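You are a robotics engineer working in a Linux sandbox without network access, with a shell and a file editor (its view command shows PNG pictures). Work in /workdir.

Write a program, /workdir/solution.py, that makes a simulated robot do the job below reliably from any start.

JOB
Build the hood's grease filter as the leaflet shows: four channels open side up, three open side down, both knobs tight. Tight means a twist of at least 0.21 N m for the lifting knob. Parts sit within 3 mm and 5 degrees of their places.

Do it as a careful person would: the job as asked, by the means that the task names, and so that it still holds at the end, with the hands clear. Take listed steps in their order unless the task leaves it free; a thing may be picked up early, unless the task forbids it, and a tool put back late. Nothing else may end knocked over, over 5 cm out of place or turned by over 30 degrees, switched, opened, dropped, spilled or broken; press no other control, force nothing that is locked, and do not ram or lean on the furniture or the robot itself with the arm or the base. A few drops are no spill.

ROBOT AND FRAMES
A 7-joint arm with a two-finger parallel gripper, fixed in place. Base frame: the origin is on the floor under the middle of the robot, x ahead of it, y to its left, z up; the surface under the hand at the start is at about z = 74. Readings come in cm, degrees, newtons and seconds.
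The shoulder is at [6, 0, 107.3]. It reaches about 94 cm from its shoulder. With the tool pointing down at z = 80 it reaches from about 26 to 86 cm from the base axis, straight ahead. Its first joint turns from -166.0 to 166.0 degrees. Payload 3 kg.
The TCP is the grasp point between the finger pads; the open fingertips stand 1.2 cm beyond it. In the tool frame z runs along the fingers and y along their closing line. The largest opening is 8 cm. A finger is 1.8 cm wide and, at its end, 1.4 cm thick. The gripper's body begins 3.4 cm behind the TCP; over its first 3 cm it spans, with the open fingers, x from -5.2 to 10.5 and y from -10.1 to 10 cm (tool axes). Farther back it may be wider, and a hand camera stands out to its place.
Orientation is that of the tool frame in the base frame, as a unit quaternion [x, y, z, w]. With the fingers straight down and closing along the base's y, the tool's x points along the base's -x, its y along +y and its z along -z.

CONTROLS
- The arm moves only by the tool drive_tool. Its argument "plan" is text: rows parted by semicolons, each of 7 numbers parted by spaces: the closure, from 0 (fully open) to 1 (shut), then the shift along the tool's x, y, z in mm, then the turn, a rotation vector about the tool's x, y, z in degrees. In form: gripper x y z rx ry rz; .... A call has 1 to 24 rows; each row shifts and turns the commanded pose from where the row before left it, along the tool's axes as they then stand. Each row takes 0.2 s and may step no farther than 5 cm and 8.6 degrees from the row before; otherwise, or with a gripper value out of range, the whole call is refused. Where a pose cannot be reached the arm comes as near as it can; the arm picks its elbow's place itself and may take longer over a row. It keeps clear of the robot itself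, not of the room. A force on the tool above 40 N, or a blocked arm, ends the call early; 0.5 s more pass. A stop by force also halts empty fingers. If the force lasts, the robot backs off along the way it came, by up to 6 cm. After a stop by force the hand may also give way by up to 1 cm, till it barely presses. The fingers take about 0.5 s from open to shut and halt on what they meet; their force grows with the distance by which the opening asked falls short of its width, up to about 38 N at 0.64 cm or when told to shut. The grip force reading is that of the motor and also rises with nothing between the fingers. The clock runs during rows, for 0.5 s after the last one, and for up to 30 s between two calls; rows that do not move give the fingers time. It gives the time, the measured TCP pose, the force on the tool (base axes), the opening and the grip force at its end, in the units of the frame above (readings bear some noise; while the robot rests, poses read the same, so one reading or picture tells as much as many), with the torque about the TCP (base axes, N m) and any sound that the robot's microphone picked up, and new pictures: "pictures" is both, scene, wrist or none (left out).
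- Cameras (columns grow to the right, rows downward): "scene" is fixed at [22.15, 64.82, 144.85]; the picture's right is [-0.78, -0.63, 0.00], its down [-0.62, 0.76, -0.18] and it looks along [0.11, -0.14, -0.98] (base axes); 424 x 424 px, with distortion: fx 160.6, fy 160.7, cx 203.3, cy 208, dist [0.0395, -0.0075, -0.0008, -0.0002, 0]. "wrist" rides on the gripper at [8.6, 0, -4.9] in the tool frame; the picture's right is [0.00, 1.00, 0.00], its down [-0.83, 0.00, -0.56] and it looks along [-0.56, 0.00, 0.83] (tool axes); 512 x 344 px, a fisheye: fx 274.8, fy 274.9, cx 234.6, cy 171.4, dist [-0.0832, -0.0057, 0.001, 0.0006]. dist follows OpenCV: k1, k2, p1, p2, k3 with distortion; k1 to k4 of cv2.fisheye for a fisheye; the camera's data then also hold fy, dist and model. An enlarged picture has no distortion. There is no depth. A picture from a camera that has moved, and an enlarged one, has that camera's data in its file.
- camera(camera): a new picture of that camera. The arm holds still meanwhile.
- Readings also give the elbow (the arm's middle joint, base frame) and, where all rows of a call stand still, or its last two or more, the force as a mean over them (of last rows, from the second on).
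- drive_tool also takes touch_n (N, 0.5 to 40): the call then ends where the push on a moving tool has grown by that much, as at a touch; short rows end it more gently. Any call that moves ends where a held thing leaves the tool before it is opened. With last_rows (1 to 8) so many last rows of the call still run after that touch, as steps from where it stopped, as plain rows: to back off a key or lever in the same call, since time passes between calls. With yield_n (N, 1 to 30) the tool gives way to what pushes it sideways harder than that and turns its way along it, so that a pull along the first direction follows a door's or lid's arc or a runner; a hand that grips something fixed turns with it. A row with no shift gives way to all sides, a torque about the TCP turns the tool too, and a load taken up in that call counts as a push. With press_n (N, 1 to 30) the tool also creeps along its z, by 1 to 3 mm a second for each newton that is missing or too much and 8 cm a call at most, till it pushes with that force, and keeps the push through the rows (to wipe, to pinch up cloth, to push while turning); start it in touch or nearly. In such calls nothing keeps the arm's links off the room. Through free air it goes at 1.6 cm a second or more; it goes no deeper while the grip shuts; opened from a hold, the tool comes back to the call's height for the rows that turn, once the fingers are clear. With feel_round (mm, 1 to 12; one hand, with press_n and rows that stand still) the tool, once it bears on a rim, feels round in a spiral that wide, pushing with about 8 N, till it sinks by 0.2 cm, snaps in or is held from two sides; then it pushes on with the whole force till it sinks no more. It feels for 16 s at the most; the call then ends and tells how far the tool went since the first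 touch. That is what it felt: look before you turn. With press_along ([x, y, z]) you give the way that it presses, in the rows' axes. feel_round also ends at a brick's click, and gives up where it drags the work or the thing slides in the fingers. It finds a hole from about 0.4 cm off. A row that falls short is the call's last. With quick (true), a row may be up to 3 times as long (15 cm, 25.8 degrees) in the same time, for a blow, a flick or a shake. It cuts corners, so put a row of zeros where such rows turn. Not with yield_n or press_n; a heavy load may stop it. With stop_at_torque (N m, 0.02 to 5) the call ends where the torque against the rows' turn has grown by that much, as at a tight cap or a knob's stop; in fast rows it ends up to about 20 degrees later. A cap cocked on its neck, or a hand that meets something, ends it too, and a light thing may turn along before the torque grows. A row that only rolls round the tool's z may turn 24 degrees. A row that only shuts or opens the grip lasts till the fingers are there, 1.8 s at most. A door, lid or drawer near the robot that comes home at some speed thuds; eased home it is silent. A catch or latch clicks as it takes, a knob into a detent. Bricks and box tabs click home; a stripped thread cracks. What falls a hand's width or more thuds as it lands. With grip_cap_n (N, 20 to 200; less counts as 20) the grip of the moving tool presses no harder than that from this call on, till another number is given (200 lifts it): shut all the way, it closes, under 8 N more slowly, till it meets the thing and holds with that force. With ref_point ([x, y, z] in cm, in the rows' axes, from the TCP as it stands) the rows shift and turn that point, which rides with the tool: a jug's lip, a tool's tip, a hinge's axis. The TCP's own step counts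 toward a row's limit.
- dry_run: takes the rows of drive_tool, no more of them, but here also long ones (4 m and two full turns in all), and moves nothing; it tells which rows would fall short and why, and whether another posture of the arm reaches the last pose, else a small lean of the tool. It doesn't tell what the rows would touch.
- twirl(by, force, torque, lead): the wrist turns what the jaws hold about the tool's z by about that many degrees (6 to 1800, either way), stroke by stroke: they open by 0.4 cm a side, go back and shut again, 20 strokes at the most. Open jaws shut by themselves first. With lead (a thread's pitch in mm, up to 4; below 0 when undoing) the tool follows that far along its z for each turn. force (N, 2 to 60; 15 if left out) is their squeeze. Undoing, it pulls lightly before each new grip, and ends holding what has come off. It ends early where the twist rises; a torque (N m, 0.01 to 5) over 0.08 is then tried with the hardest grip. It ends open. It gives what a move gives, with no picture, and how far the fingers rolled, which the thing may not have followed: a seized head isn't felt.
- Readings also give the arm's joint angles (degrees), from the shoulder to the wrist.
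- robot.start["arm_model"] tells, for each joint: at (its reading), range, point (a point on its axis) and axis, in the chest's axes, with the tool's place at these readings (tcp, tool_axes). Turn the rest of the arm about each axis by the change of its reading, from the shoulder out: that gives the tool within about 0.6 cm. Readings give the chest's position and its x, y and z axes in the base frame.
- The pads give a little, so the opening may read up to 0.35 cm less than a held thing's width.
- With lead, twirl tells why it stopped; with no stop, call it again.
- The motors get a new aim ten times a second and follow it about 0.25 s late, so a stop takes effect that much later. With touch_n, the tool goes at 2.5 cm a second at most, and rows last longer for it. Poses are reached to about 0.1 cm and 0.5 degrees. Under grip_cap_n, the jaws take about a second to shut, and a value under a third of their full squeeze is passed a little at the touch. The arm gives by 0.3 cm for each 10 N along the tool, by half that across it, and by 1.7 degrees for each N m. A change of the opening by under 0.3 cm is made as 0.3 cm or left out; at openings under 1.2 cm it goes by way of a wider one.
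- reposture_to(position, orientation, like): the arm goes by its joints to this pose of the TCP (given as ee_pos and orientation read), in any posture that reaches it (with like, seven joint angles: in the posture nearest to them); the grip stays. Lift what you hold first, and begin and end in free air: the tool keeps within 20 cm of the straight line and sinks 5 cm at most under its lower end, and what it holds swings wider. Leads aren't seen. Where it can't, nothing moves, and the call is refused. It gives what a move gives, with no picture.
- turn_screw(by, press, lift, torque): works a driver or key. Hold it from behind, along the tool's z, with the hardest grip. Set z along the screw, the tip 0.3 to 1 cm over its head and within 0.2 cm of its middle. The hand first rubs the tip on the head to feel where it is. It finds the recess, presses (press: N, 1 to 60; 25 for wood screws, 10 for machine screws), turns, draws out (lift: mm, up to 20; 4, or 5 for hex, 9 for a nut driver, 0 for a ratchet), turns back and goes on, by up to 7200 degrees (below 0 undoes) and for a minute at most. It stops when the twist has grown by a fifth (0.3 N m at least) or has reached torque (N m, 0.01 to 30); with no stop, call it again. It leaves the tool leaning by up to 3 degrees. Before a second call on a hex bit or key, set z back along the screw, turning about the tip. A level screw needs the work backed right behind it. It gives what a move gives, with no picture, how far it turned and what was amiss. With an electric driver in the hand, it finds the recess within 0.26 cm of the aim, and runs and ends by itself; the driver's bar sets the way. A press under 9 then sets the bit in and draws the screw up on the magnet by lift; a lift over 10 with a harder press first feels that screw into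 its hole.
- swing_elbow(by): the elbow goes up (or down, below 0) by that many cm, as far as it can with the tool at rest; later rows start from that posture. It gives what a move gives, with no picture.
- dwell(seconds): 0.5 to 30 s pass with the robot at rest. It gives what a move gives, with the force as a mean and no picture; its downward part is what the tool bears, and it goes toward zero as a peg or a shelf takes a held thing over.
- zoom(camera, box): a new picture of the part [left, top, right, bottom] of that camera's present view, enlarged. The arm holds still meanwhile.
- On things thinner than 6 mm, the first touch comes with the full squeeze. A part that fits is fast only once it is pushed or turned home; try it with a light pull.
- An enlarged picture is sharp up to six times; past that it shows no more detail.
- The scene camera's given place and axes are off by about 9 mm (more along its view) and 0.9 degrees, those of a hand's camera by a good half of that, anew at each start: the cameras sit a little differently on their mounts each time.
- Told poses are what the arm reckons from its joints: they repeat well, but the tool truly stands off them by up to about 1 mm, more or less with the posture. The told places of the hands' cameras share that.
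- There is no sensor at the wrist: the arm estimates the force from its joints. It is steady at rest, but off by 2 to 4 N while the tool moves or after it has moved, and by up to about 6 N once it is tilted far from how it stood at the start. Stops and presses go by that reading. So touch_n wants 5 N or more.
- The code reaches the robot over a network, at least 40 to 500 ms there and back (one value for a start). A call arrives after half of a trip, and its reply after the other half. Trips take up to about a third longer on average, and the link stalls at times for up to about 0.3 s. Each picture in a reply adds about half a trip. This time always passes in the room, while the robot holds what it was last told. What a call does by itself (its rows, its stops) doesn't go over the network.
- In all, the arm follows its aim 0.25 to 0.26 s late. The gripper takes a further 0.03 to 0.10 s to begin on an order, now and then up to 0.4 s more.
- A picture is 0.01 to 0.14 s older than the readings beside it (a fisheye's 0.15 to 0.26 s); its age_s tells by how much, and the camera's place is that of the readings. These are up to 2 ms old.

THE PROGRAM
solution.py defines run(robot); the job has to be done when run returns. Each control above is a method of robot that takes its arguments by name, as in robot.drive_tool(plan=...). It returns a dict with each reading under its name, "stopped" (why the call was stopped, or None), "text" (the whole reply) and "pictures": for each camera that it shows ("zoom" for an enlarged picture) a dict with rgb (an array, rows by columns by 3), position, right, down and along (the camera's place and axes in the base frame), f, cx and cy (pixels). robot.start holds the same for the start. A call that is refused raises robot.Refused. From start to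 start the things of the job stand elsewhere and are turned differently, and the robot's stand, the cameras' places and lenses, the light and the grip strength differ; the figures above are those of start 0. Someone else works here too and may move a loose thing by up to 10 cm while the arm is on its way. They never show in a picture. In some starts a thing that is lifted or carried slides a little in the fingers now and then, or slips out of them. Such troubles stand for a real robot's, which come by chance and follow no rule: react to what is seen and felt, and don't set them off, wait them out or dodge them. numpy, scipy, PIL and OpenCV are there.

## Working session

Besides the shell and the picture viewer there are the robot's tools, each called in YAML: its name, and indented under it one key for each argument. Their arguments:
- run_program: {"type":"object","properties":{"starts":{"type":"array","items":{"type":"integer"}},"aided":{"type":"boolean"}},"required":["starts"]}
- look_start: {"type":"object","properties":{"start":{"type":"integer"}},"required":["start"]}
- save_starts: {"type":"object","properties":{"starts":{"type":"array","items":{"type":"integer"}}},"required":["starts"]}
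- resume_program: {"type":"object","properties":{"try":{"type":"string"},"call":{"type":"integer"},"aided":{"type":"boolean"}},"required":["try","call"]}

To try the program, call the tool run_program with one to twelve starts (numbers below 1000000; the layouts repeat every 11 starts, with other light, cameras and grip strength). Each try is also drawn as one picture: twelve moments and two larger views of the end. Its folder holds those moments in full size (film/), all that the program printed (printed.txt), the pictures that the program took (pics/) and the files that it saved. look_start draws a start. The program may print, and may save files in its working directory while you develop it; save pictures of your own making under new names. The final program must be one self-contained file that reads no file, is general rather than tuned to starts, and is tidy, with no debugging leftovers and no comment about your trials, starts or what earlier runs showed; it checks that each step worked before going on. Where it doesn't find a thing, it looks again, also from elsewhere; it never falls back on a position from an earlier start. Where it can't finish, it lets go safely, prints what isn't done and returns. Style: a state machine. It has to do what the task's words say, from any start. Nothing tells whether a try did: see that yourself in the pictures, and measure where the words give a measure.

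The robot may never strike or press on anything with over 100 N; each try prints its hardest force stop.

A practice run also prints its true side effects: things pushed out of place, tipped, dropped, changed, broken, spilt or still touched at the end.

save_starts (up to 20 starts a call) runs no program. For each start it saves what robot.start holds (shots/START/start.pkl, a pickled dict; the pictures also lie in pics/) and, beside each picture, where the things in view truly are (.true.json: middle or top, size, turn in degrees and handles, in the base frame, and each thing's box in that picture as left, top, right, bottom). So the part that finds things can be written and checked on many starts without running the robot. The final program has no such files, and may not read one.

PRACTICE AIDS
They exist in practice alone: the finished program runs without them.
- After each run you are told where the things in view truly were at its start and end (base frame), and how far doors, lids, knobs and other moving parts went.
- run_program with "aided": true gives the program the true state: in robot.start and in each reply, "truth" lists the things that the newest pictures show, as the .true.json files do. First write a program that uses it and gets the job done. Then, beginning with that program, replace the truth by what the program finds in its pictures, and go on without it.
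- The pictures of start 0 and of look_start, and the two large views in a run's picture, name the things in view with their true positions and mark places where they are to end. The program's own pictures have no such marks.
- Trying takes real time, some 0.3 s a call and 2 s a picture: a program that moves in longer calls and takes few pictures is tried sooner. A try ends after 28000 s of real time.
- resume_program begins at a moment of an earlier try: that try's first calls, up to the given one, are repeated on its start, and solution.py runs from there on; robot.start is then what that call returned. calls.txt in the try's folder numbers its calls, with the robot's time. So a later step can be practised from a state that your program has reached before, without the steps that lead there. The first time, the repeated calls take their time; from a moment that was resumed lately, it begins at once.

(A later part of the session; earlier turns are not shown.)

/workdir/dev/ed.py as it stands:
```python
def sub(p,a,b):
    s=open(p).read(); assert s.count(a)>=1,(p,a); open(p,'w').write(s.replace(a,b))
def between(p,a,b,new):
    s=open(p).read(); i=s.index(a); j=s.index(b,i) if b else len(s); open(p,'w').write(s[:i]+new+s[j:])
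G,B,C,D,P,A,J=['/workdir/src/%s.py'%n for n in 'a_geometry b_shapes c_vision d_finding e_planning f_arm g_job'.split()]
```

run_program:
  starts: [88,89,90,91,92,93,94,95,96,97,98]

```text
start 88: the program ran to its end; ended at 1321 s after 460 calls; force stops 0; side effects: none; picture: runs/053_start88/film.png
truly, at the start (base frame, cm): filter frame middle [34.3, 46.3, 77.2], turned -140.0 degrees; baffle channel middle [14.5, 54.8, 74.8], turned -26.0 degrees; baffle channel middle [46.3, 21.9, 74.8], turned -44.0 degrees; baffle channel middle [2.5, 65.2, 74.8], turned -42.0 degrees; baffle channel middle [-2.7, 79.5, 74.8], turned 24.0 degrees; baffle channel middle [41.6, 26.0, 74.8], turned 138.0 degrees; baffle channel middle [8.8, 61.2, 74.8], turned 135.0 degrees; baffle channel middle [52.3, 14.7, 74.8], turned 141.0 degrees; spacer comb middle [18.3, 76.2, 74.8], turned -49.0 degrees; end rail middle [60.3, 30.4, 74.4], turned -46.0 degrees; spacer comb middle [30.3, 82.6, 74.8], turned 148.0 degrees; end rail middle [65.9, 35.5, 74.4], turned -47.0 degrees; lifting knob middle [71.3, 10.6, 74.9], turned 57.0 degrees; lifting knob middle [64.6, 15.7, 74.9], turned -148.0 degrees
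truly, at the end (base frame, cm): filter frame middle [34.0, 45.8, 77.2], turned -142.0 degrees; baffle channel middle [36.3, 47.7, 75.1], turned -142.0 degrees; baffle channel middle [26.9, 40.2, 75.1], turned 38.0 degrees; baffle channel middle [31.6, 44.0, 75.1], turned 39.0 degrees; baffle channel middle [41.1, 51.4, 75.1], turned 38.0 degrees; baffle channel middle [38.7, 49.6, 77.2], turned -142.0 degrees; baffle channel middle [29.2, 42.2, 77.2], turned -142.0 degrees; baffle channel middle [33.9, 45.8, 77.2], turned -142.0 degrees; spacer comb middle [37.7, 41.2, 76.7], turned -142.0 degrees; end rail middle [40.3, 37.9, 78.5], turned -142.0 degrees; spacer comb middle [30.3, 50.5, 76.7], turned 38.0 degrees; end rail middle [27.7, 53.7, 78.5], turned 38.0 degrees; lifting knob middle [27.3, 54.2, 79.9], turned 80.0 degrees; lifting knob middle [40.7, 37.3, 79.9], turned 109.0 degrees; leaflet middle [63.6, 62.0, 87.3], turned -41.0 degrees
The channel (open side up) lies otherwise than it seemed.
The filter is built and both knobs are tight.

start 89: the program ran to its end; ended at 1474 s after 442 calls; force stops 0; side effects: none; picture: runs/053_start89/film.png
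truly, at the start (base frame, cm): filter frame middle [40.3, 46.5, 77.2], turned -46.0 degrees; baffle channel middle [20.6, 54.4, 74.8], turned -51.0 degrees; baffle channel middle [52.4, 22.3, 74.8], turned -46.0 degrees; baffle channel middle [11.3, 65.0, 74.8], turned -47.0 degrees; baffle channel middle [1.4, 76.8, 74.8], turned -135.0 degrees; baffle channel middle [48.8, 28.3, 74.8], turned 135.0 degrees; baffle channel middle [15.9, 61.2, 74.8], turned 135.0 degrees; baffle channel middle [58.7, 15.7, 74.8], turned 130.0 degrees; spacer comb middle [22.8, 72.4, 74.8], turned -47.0 degrees; end rail middle [66.7, 31.9, 74.4], turned -54.0 degrees; spacer comb middle [36.1, 74.2, 74.8], turned -55.0 degrees; end rail middle [75.2, 33.4, 74.4], turned 135.0 degrees; lifting knob middle [59.2, 6.6, 74.9], turned 150.0 degrees; lifting knob middle [81.9, 41.1, 74.9], turned 76.0 degrees
truly, at the end (base frame, cm): filter frame middle [40.3, 46.5, 77.2], turned -46.0 degrees; baffle channel middle [42.5, 44.4, 75.1], turned 134.0 degrees; baffle channel middle [38.3, 48.7, 75.1], turned 134.0 degrees; baffle channel middle [46.6, 40.1, 75.1], turned -46.0 degrees; baffle channel middle [34.2, 53.0, 75.1], turned 134.0 degrees; baffle channel middle [44.6, 42.2, 77.2], turned 134.0 degrees; baffle channel middle [36.3, 50.9, 77.2], turned 134.0 degrees; baffle channel middle [40.4, 46.5, 77.2], turned 134.0 degrees; spacer comb middle [36.0, 42.3, 76.7], turned -46.0 degrees; end rail middle [47.6, 53.5, 78.5], turned -46.0 degrees; spacer comb middle [44.6, 50.7, 76.7], turned -46.0 degrees; end rail middle [33.0, 39.5, 78.5], turned 134.0 degrees; lifting knob middle [32.6, 39.0, 79.9], turned 179.0 degrees; lifting knob middle [48.1, 54.0, 79.9], turned 107.0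 degrees; leaflet middle [65.1, 69.9, 87.3], turned -51.0 degrees
The spacer comb did not follow the finger.
The channel (open side down) is not where it was.
The filter is built and both knobs are tight.

start 90: the program ran to its end; ended at 1158 s after 424 calls; force stops 1, the hardest at 40 N; side effects: none; picture: runs/053_start90/film.png
truly, at the start (base frame, cm): filter frame middle [46.7, 19.4, 77.2], turned 7.0 degrees; baffle channel middle [45.9, 37.7, 74.8], turned -83.0 degrees; baffle channel middle [45.5, -5.5, 74.8], turned 93.0 degrees; baffle channel middle [41.4, 55.3, 74.8], turned -84.0 degrees; baffle channel middle [52.3, 71.3, 74.8], turned 0.0 degrees; baffle channel middle [44.4, 1.5, 74.8], turned 87.0 degrees; baffle channel middle [44.2, 46.6, 74.8], turned 97.0 degrees; baffle channel middle [43.8, -16.6, 74.8], turned 92.0 degrees; spacer comb middle [60.4, 51.7, 74.8], turned -95.0 degrees; end rail middle [60.1, -9.2, 74.4], turned -92.0 degrees; spacer comb middle [67.8, 55.2, 74.8], turned 87.0 degrees; end rail middle [72.4, -6.8, 74.4], turned -70.0 degrees; lifting knob middle [42.0, -27.7, 74.9], turned -63.0 degrees; lifting knob middle [52.0, -24.0, 74.9], turned 121.0 degrees
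truly, at the end (base frame, cm): filter frame middle [46.7, 19.4, 77.2], turned 7.0 degrees; baffle channel middle [43.7, 19.1, 75.1], turned -173.0 degrees; baffle channel middle [37.8, 18.4, 75.1], turned -173.0 degrees; baffle channel middle [55.6, 20.6, 75.1], turned -173.0 degrees; baffle channel middle [49.7, 19.7, 75.1], turned 7.0 degrees; baffle channel middle [52.6, 20.2, 77.2], turned -173.0 degrees; baffle channel middle [40.7, 18.8, 77.2], turned -173.0 degrees; baffle channel middle [46.6, 19.5, 77.2], turned -173.0 degrees; spacer comb middle [47.5, 13.5, 76.7], turned -173.0 degrees; end rail middle [47.9, 9.4, 78.5], turned -173.0 degrees; spacer comb middle [46.0, 25.4, 76.7], turned 7.0 degrees; end rail middle [45.6, 29.4, 78.5], turned 7.0 degrees; lifting knob middle [48.0, 8.7, 79.9], turned -46.0 degrees; lifting knob middle [45.4, 30.2, 79.9], turned -180.0 degrees
The filter is built and both knobs are tight.

start 91: the program ran to its end; ended at 1260 s after 428 calls; force stops 0; side effects: none; picture: runs/053_start91/film.png
truly, at the start (base frame, cm): 
truly, at the end (base frame, cm): filter frame middle [33.9, 38.4, 77.2], turned 136.0 degrees; baffle channel middle [36.2, 36.3, 75.1], turned -43.0 degrees; baffle channel middle [40.5, 32.2, 75.1], turned -44.0 degrees; baffle channel middle [27.4, 44.7, 75.1], turned -44.0 degrees; baffle channel middle [31.7, 40.6, 75.1], turned -44.0 degrees; baffle channel middle [38.3, 34.4, 77.2], turned 136.0 degrees; baffle channel middle [29.6, 42.5, 77.2], turned 136.0 degrees; baffle channel middle [34.0, 38.5, 77.2], turned 136.0 degrees; spacer comb middle [29.8, 34.1, 76.7], turned -43.0 degrees; end rail middle [26.9, 31.2, 78.5], turned 137.0 degrees; spacer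 comb middle [38.0, 42.8, 76.7], turned -44.0 degrees; end rail middle [40.8, 45.8, 78.5], turned -44.0 degrees; lifting knob middle [41.3, 46.3, 79.9], turned 61.0 degrees; lifting knob middle [26.5, 30.6, 79.9], turned -93.0 degrees
The filter is built and both knobs are tight.

start 92: the program ran to its end; ended at 1203 s after 433 calls; force stops 0; side effects: none; picture: runs/053_start92/film.png
truly, at the start (base frame, cm): 
truly, at the end (base frame, cm): filter frame middle [31.9, 37.8, 77.2], turned -136.0 degrees; baffle channel middle [25.4, 31.5, 75.1], turned 44.0 degrees; baffle channel middle [38.4, 44.0, 75.1], turned 44.0 degrees; baffle channel middle [29.7, 35.7, 75.1], turned -136.0 degrees; baffle channel middle [34.1, 40.0, 75.1], turned 44.0 degrees; baffle channel middle [27.6, 33.6, 77.2], turned -136.0 degrees; baffle channel middle [36.3, 41.9, 77.2], turned -136.0 degrees; baffle channel middle [31.8, 37.8, 77.2], turned -135.0 degrees; spacer comb middle [36.1, 33.5, 76.7], turned -136.0 degrees; end rail middle [38.9, 30.5, 78.5], turned -136.0 degrees; spacer comb middle [27.6, 42.1, 76.7], turned 44.0 degrees; end rail middle [24.9, 45.0, 78.5], turned 44.0 degrees; lifting knob middle [39.4, 30.0, 79.9], turned -139.0 degrees; lifting knob middle [24.4, 45.6, 79.9], turned 129.0 degrees
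No channel (open side up) is in sight.
No channel (open side up) is in sight.
The filter is built and both knobs are tight.

start 93: the program ran to its end; ended at 1240 s after 455 calls; force stops 0; side effects: none; picture: runs/053_start93/film.png
truly, at the start (base frame, cm): 
truly, at the end (base frame, cm): filter frame middle [28.7, 40.1, 77.2], turned -46.0 degrees; baffle channel middle [30.7, 37.9, 75.1], turned 134.0 degrees; baffle channel middle [22.4, 46.6, 75.1], turned 134.0 degrees; baffle channel middle [26.5, 42.3, 75.1], turned -46.0 degrees; baffle channel middle [35.0, 33.6, 75.1], turned 134.0 degrees; baffle channel middle [32.8, 35.8, 77.2], turned 134.0 degrees; baffle channel middle [24.7, 44.5, 77.2], turned 134.0 degrees; baffle channel middle [28.8, 40.3, 77.2], turned 133.0 degrees; spacer comb middle [24.4, 36.1, 76.7], turned -46.0 degrees; end rail middle [36.0, 47.1, 78.5], turned -46.0 degrees; spacer comb middle [33.1, 44.4, 76.7], turned 134.0 degrees; end rail middle [21.4, 33.2, 78.5], turned 134.0 degrees; lifting knob middle [36.5, 47.6, 79.9], turned 90.0 degrees; lifting knob middle [20.9, 32.7, 79.9], turned 141.0 degrees; leaflet middle [47.2, 61.6, 87.3], turned -42.0 degrees
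The filter is built and both knobs are tight.

start 94: the program ran to its end; ended at 1213 s after 424 calls; force stops 1, the hardest at 40 N; side effects: none; picture: runs/053_start94/film.png
truly, at the start (base frame, cm): filter frame middle [48.3, 9.0, 77.2], turned 175.0 degrees; baffle channel middle [44.9, 27.5, 74.8], turned -80.0 degrees; baffle channel middle [43.1, -17.4, 74.8], turned -84.0 degrees; baffle channel middle [51.6, 63.1, 74.8], turned -86.0 degrees; baffle channel middle [42.6, 49.8, 74.8], turned 71.0 degrees; baffle channel middle [41.2, -9.2, 74.8], turned 90.0 degrees; baffle channel middle [45.7, 36.4, 74.8], turned 87.0 degrees; baffle channel middle [42.2, -24.9, 74.8], turned 89.0 degrees; spacer comb middle [58.5, 42.5, 74.8], turned -90.0 degrees; end rail middle [60.2, -19.0, 74.4], turned -83.0 degrees; spacer comb middle [64.7, 38.6, 74.8], turned -87.0 degrees; end rail middle [79.2, -23.7, 74.4], turned -128.0 degrees; lifting knob middle [36.1, -38.2, 74.9], turned 129.0 degrees; lifting knob middle [42.6, -31.7, 74.9], turned -57.0 degrees; leaflet middle [78.0, 14.5, 87.3], turned -88.0 degrees
truly, at the end (base frame, cm): filter frame middle [48.2, 9.0, 77.2], turned 175.0 degrees; baffle channel middle [57.1, 8.2, 75.1], turned -5.0 degrees; baffle channel middle [39.2, 9.8, 75.1], turned -5.0 degrees; baffle channel middle [51.2, 8.7, 75.1], turned -6.0 degrees; baffle channel middle [45.1, 9.2, 75.1], turned -5.0 degrees; baffle channel middle [54.1, 8.5, 77.2], turned 175.0 degrees; baffle channel middle [42.2, 9.6, 77.2], turned 175.0 degrees; baffle channel middle [48.1, 9.1, 77.2], turned 175.0 degrees; spacer comb middle [47.7, 3.0, 76.7], turned 175.0 degrees; end rail middle [49.1, 19.0, 78.5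], turned -5.0 degrees; spacer comb middle [48.7, 15.0, 76.7], turned 175.0 degrees; end rail middle [47.3, -1.1, 78.5], turned 175.0 degrees; lifting knob middle [49.2, 19.7, 79.9], turned 174.0 degrees; lifting knob middle [47.2, -1.8, 79.9], turned -49.0 degrees; leaflet middle [78.0, 14.5, 87.3], turned -88.0 degrees
The channel (open side down) is not where it was.
The channel (open side down) is not where it was.
The filter is built and both knobs are tight.

start 95: the program ran to its end; ended at 1178 s after 424 calls; force stops 0; side effects: none; picture: runs/053_start95/film.png
truly, at the start (base frame, cm): 
truly, at the end (base frame, cm): filter frame middle [29.9, 43.9, 77.2], turned -152.0 degrees; baffle channel middle [32.5, 45.2, 75.1], turned 29.0 degrees; baffle channel middle [21.9, 39.6, 75.1], turned 28.0 degrees; baffle channel middle [27.2, 42.4, 75.1], turned -151.0 degrees; baffle channel middle [37.7, 48.1, 75.1], turned 28.0 degrees; baffle channel middle [24.5, 41.1, 77.2], turned -151.0 degrees; baffle channel middle [35.2, 46.8, 77.2], turned 28.0 degrees; baffle channel middle [29.8, 43.9, 77.2], turned -151.0 degrees; spacer comb middle [32.7, 38.7, 76.7], turned -152.0 degrees; end rail middle [34.7, 35.1, 78.5], turned -152.0 degrees; spacer comb middle [27.1, 49.2, 76.7], turned -152.0 degrees; end rail middle [25.1, 52.8, 78.5], turned 28.0 degrees; lifting knob middle [24.8, 53.4, 79.9], turned -50.0 degrees; lifting knob middle [35.0, 34.4, 79.9], turned 113.0 degrees; leaflet middle [53.4, 69.7, 87.3], turned -55.0 degrees
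The channel (open side up) lies otherwise than it seemed.
The channel (open side up) is not where it was.
The filter is built and both knobs are tight.

start 96: the program ran to its end; ended at 1208 s after 443 calls; force stops 1, the hardest at 51 N; side effects: none; picture: runs/053_start96/film.png
truly, at the start (base frame, cm): 
truly, at the end (base frame, cm): filter frame middle [47.6, 9.0, 77.2], turned 4.0 degrees; baffle channel middle [50.6, 9.3, 75.1], turned 4.0 degrees; baffle channel middle [38.6, 8.4, 75.1], turned 4.0 degrees; baffle channel middle [44.5, 8.9, 75.1], turned -176.0 degrees; baffle channel middle [56.6, 9.7, 75.1], turned -176.0 degrees; baffle channel middle [41.6, 8.7, 77.2], turned -176.0 degrees; baffle channel middle [53.5, 9.5, 77.2], turned -176.0 degrees; baffle channel middle [47.6, 9.1, 77.2], turned -176.0 degrees; spacer comb middle [47.1, 15.0, 76.7], turned -176.0 degrees; end rail middle [48.3, -1.1, 78.5], turned -176.0 degrees; spacer comb middle [48.0, 3.1, 76.7], turned 4.0 degrees; end rail middle [46.9, 19.1, 78.5], turned 4.0 degrees; lifting knob middle [46.8, 19.8, 79.9], turned -154.0 degrees; lifting knob middle [48.3, -1.8, 79.9], turned -30.0 degrees
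The end rail slipped out of the fingers.
The filter is built and both knobs are tight.

start 97: the program ran to its end; ended at 1217 s after 420 calls; force stops 0; side effects: none; picture: runs/053_start97/film.png
truly, at the start (base frame, cm): filter frame middle [49.5, 20.8, 77.2], turned 176.0 degrees; baffle channel middle [45.0, 37.7, 74.8], turned -92.0 degrees; baffle channel middle [44.2, -7.5, 74.8], turned -88.0 degrees; baffle channel middle [42.3, 55.2, 74.8], turned -100.0 degrees; baffle channel middle [37.4, 73.1, 74.8], turned 166.0 degrees; baffle channel middle [45.0, -0.2, 74.8], turned 91.0 degrees; baffle channel middle [45.2, 46.4, 74.8], turned 98.0 degrees; baffle channel middle [45.1, -15.3, 74.8], turned 82.0 degrees; spacer comb middle [59.0, 50.5, 74.8], turned -90.0 degrees; end rail middle [58.9, -12.7, 74.4], turned -90.0 degrees; spacer comb middle [73.9, 52.0, 74.8], turned 163.0 degrees; end rail middle [73.2, -16.3, 74.4], turned -105.0 degrees; lifting knob middle [44.1, -28.4, 74.9], turned 179.0 degrees; lifting knob middle [37.3, -27.5, 74.9], turned 101.0 degrees; leaflet middle [79.3, 20.6, 87.3], turned -98.0 degrees
truly, at the end (base frame, cm): filter frame middle [49.4, 20.9, 77.2], turned 176.0 degrees; baffle channel middle [52.3, 20.7, 75.1], turned 176.0 degrees; baffle channel middle [58.3, 20.2, 75.1], turned -4.0 degrees; baffle channel middle [46.3, 21.1, 75.1], turned 176.0 degrees; baffle channel middle [40.3, 21.4, 75.1], turned 176.0 degrees; baffle channel middle [43.4, 21.3, 77.2], turned 176.0 degrees; baffle channel middle [55.4, 20.4, 77.2], turned 176.0 degrees; baffle channel middle [49.4, 20.8, 77.2], turned 176.0 degrees; spacer comb middle [49.0, 14.8, 76.7], turned 176.0 degrees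; end rail middle [50.0, 30.9, 78.5], turned -4.0 degrees; spacer comb middle [49.8, 26.9, 76.7], turned -4.0 degrees; end rail middle [48.8, 10.8, 78.5], turned 176.0 degrees; lifting knob middle [50.1, 31.6, 79.9], turned -110.0 degrees; lifting knob middle [48.7, 10.1, 79.9], turned 139.0 degrees; leaflet middle [79.3, 20.6, 87.3], turned -98.0 degrees
The filter is built and both knobs are tight.

start 98: the program ran to its end; ended at 1424 s after 486 calls; force stops 0; side effects: none; picture: runs/053_start98/film.png
truly, at the start (base frame, cm): 
truly, at the end (base frame, cm): filter frame middle [29.4, 36.6, 77.2], turned 134.0 degrees; baffle channel middle [31.6, 34.5, 75.1], turned -46.0 degrees; baffle channel middle [35.7, 30.1, 75.1], turned -46.0 degrees; baffle channel middle [27.3, 38.9, 75.1], turned 134.0 degrees; baffle channel middle [23.2, 43.2, 75.1], turned -46.0 degrees; baffle channel middle [33.7, 32.4, 77.2], turned -46.0 degrees; baffle channel middle [25.3, 40.9, 77.2], turned -46.0 degrees; baffle channel middle [29.5, 36.7, 77.2], turned 134.0 degrees; spacer comb middle [25.1, 32.5, 76.7], turned -46.0 degrees; end rail middle [36.6, 43.6, 78.5], turned -46.0 degrees; spacer comb middle [33.7, 40.8, 76.7], turned -45.0 degrees; end rail middle [22.2, 29.6, 78.5], turned 134.0 degrees; lifting knob middle [21.7, 29.1, 79.9], turned -162.0 degrees; lifting knob middle [37.1, 44.2, 79.9], turned -76.0 degrees
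The channel (open side up) slipped out of the fingers.
The spacer comb slipped out of the fingers.
The filter is built and both knobs are tight.
```

```bash
cd /workdir; ls runs/053_start93; cp solution.py tmp/solution_v053.py; cp -r src tmp/src_v053; cat > tmp/meas.py <<'E'
import numpy as np
R={
88:([34.0,45.8,-142],"36.3 47.7 26.9 40.2 31.6 44.0 41.1 51.4","38.7 49.6 29.2 42.2 33.9 45.8","37.7 41.2 30.3 50.5","40.3 37.9 27.7 53.7","27.3 54.2 40.7 37.3"),
89:([40.3,46.5,-46],"42.5 44.4 38.3 48.7 46.6 40.1 34.2 53.0","44.6 42.2 36.3 50.9 40.4 46.5","36.0 42.3 44.6 50.7","47.6 53.5 33.0 39.5","32.6 39.0 48.1 54.0"),
90:([46.7,19.4,7],"43.7 19.1 37.8 18.4 55.6 20.6 49.7 19.7","52.6 20.2 40.7 18.8 46.6 19.5","47.5 13.5 46.0 25.4","47.9 9.4 45.6 29.4","48.0 8.7 45.4 30.2"),
91:([33.9,38.4,136],"36.2 36.3 40.5 32.2 27.4 44.7 31.7 40.6","38.3 34.4 29.6 42.5 34.0 38.5","29.8 34.1 38.0 42.8","26.9 31.2 40.8 45.8","41.3 46.3 26.5 30.6"),
92:([31.9,37.8,-136],"25.4 31.5 38.4 44.0 29.7 35.7 34.1 40.0","27.6 33.6 36.3 41.9 31.8 37.8","36.1 33.5 27.6 42.1","38.9 30.5 24.9 45.0","39.4 30.0 24.4 45.6"),
93:([28.7,40.1,-46],"30.7 37.9 22.4 46.6 26.5 42.3 35.0 33.6","32.8 35.8 24.7 44.5 28.8 40.3","24.4 36.1 33.1 44.4","36.0 47.1 21.4 33.2","36.5 47.6 20.9 32.7"),
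94:([48.2,9.0,175],"57.1 8.2 39.2 9.8 51.2 8.7 45.1 9.2","54.1 8.5 42.2 9.6 48.1 9.1","47.7 3.0 48.7 15.0","49.1 19.0 47.3 -1.1","49.2 19.7 47.2 -1.8"),
95:([29.9,43.9,-152],"32.5 45.2 21.9 39.6 27.2 42.4 37.7 48.1","24.5 41.1 35.2 46.8 29.8 43.9","32.7 38.7 27.1 49.2","34.7 35.1 25.1 52.8","24.8 53.4 35.0 34.4"),
96:([47.6,9.0,4],"50.6 9.3 38.6 8.4 44.5 8.9 56.6 9.7","41.6 8.7 53.5 9.5 47.6 9.1","47.1 15.0 48.0 3.1","48.3 -1.1 46.9 19.1","46.8 19.8 48.3 -1.8"),
97:([49.4,20.9,176],"52.3 20.7 58.3 20.2 46.3 21.1 40.3 21.4","43.4 21.3 55.4 20.4 49.4 20.8","49.0 14.8 49.8 26.9","50.0 30.9 48.8 10.8","50.1 31.6 48.7 10.1"),
98:([29.4,36.6,134],"31.6 34.5 35.7 30.1 27.3 38.9 23.2 43.2","33.7 32.4 25.3 40.9 29.5 36.7","25.1 32.5 33.7 40.8","36.6 43.6 22.2 29.6","21.7 29.1 37.1 44.2")}
S=[[(x,0) for x in(-9,-3,3,9)],[(x,0) for x in(-6,0,6)],[(0,6),(0,-6)],[(0,10.1),(0,-10.1)],[(0,10.8),(0,-10.8)]]
for k,(f,*g) in R.items():
    a=np.radians(f[2]);M=np.array([[np.cos(a),-np.sin(a)],[np.sin(a),np.cos(a)]])
    print(k,[np.round(max(np.linalg.norm(np.array(s)-p,axis=1).min() for p in (np.array(t.split(),float).reshape(-1,2)-f[:2])@M),2).item() for t,s in zip(g,S)])
E
python3 tmp/meas.py; grep -i -n "force" runs/053_start96/calls.txt | head
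```

```text
calls.txt
film
film.png
pics
printed.txt
solution.py
88 [0.08, 0.12, 0.13, 0.1, 0.12]
89 [0.15, 0.19, 0.04, 0.04, 0.07]
90 [0.11, 0.14, 0.09, 0.13, 0.08]
91 [0.14, 0.19, 0.11, 0.18, 0.17]
92 [0.12, 0.11, 0.13, 0.07, 0.03]
93 [0.12, 0.22, 0.17, 0.12, 0.11]
94 [0.13, 0.14, 0.03, 0.06, 0.08]
95 [0.15, 0.1, 0.1, 0.13, 0.05]
96 [0.15, 0.12, 0.09, 0.03, 0.06]
97 [0.18, 0.1, 0.12, 0.13, 0.09]
98 [0.14, 0.18, 0.07, 0.07, 0.12]
```

View /workdir/runs/053_start93/film.png

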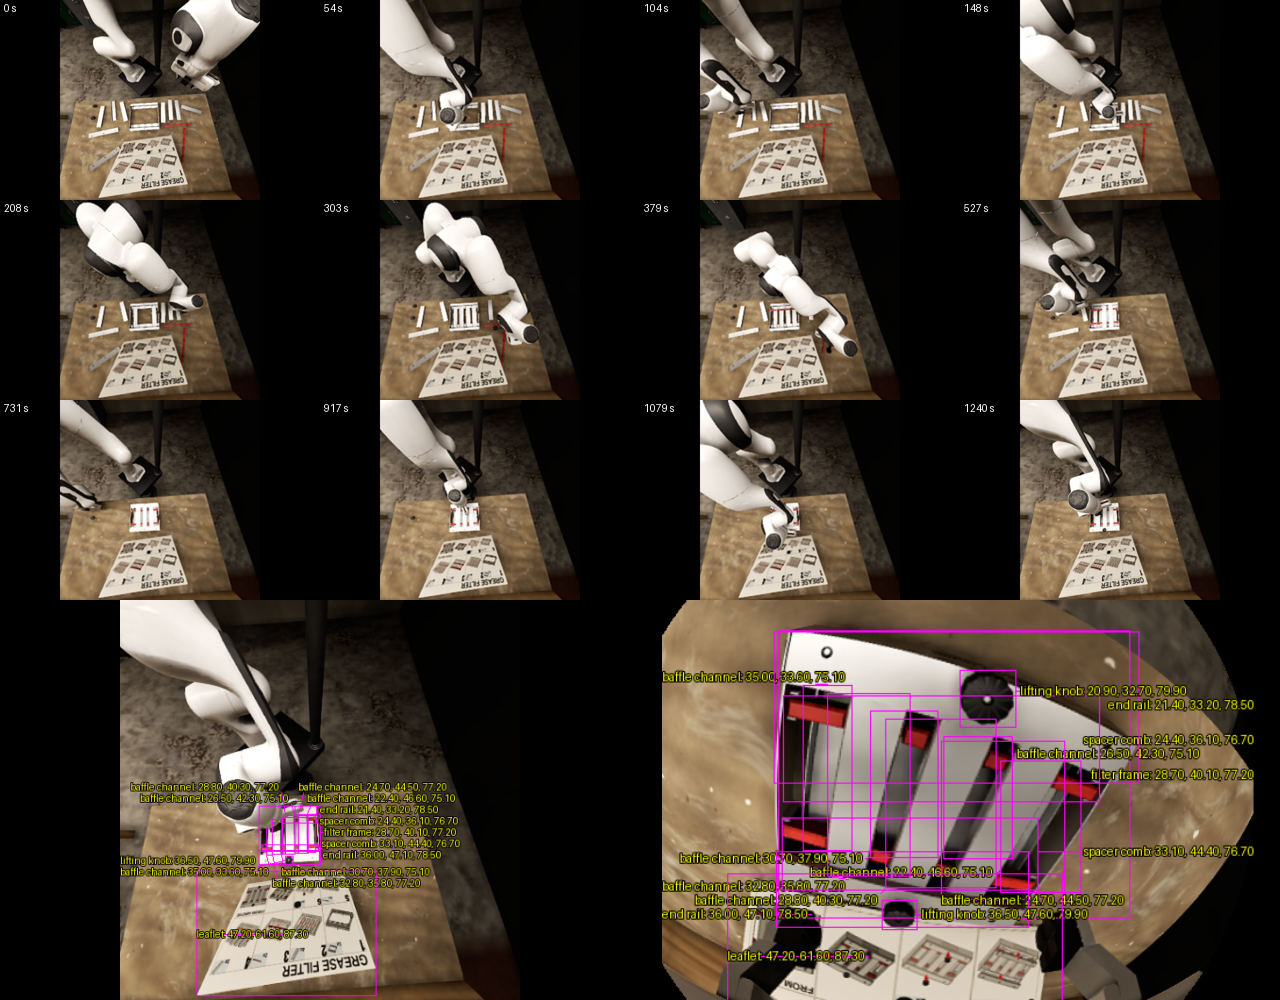

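```bash
cd /workdir; head -c 1200 runs/053_start96/calls.txt; echo; for s in 90 94 96; do echo == $s; grep -n -i -E "stop|N\b" runs/053_start$s/calls.txt | cut -c1-200 | head -8; done; ls runs/053_start96/pics | wc -l; cat tmp/e6.py | head -30
```

```text
1 2.6 s drive_tool
2 4.8 s drive_tool
3 7.0 s drive_tool
4 12.8 s drive_tool
5 15.2 s drive_tool
6 18.2 s drive_tool
7 21.1 s drive_tool
8 26.5 s drive_tool
9 29.4 s drive_tool
10 31.8 s drive_tool
11 34.2 s drive_tool
12 36.9 s drive_tool
13 46.6 s drive_tool
14 52.0 s drive_tool
15 54.0 s drive_tool
16 56.2 s drive_tool
17 58.5 s drive_tool
18 60.7 s drive_tool
19 62.9 s drive_tool
20 78.4 s drive_tool
21 80.2 s drive_tool
22 84.0 s drive_tool
23 85.8 s drive_tool
24 87.0 s drive_tool
25 90.9 s drive_tool
26 92.5 s drive_tool
27 94.3 s drive_tool
28 95.9 s drive_tool
29 101.0 s drive_tool
30 102.2 s drive_tool
31 105.4 s drive_tool
32 106.8 s drive_tool
33 108.0 s drive_tool
34 109.2 s drive_tool
35 110.3 s drive_tool
36 111.5 s drive_tool
37 112.7 s drive_tool
38 113.9 s drive_tool
39 115.1 s drive_tool
40 116.3 s drive_tool
41 120.5 s drive_tool
42 121.9 s drive_tool
43 123.7 s drive_tool
44 125.3 s drive_tool
45 128.0 s drive_tool
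46 130.0 s drive_tool
47 134.1 s drive_tool
48 135.8 s drive_tool
49 139.6 s drive_tool
50 141.4 s drive_tool
51 142.6 s drive_tool
52 146.8 s drive_tool
53 148.3 s drive_tool
54 150.1 s drive_tool
55 151.7 s drive_tool
56 156.4 s drive_tool
57 157.7
== 90
== 94
== 96
230
exec(open('/workdir/dev/ed.py').read())
sub(P,'''    tight: bool = False  # whether a knob has reached its twist
''','''    tight: bool = False  # whether a knob has reached its twist

    @property
    def origin(self):
        return Thing(self.part.shape, self.part.pose @ level(0, 0, 0, self.spin))
''')
sub(J,'''        bench.loose.remove(part)
        self.held = Thing(shape, inverse(arm.tool) @ part.pose @ spin)
''','''        bench.loose.remove(part)
        plan.part, self.held = part, Thing(shape, inverse(arm.tool) @ part.pose @ spin)
''')
between(J,'    def put_down(self):','        log(\'parked\'','''    def put_down(self):
        """Lays the held part on a free place of the table, from which it can be taken afresh."""
        arm, bench = self.arm, self.bench
        part = bench.parking(self.held, self.release_gap(), arm.tool[:3, 3]) or self.plan.origin
        tool = part.pose @ inverse(self.held.pose)
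        log('park', part.pose) #D
        touched = (self.travel(cruising(tool), look=False)
                   and (arm.lower(arm.aim[2, 3] - tool[2, 3] - 2) or arm.lower(3.6, step=0.2)))
''')
sub(J,'''        if arm.tool[2, 3] - tool[2, 3] > 1.2:
            return self.setback(f'The place for the {part.shape.name} is not free.', State.PUT_DOWN)
''','''        if not touched or arm.tool[2, 3] - tool[2, 3] > 1.2:
            return self.setback(f'The {part.shape.name} did not come down on the table.', State.PUT_DOWN)
''')
sub(J,'''            self.travel(cruising(self.plan.part.pose @ level(0, 0, 0, self.plan.spin) @ self.plan.grip), look=False)
''','''            self.travel(cruising(self.plan.origin.pose @ self.plan.grip), look=False)
''')
```

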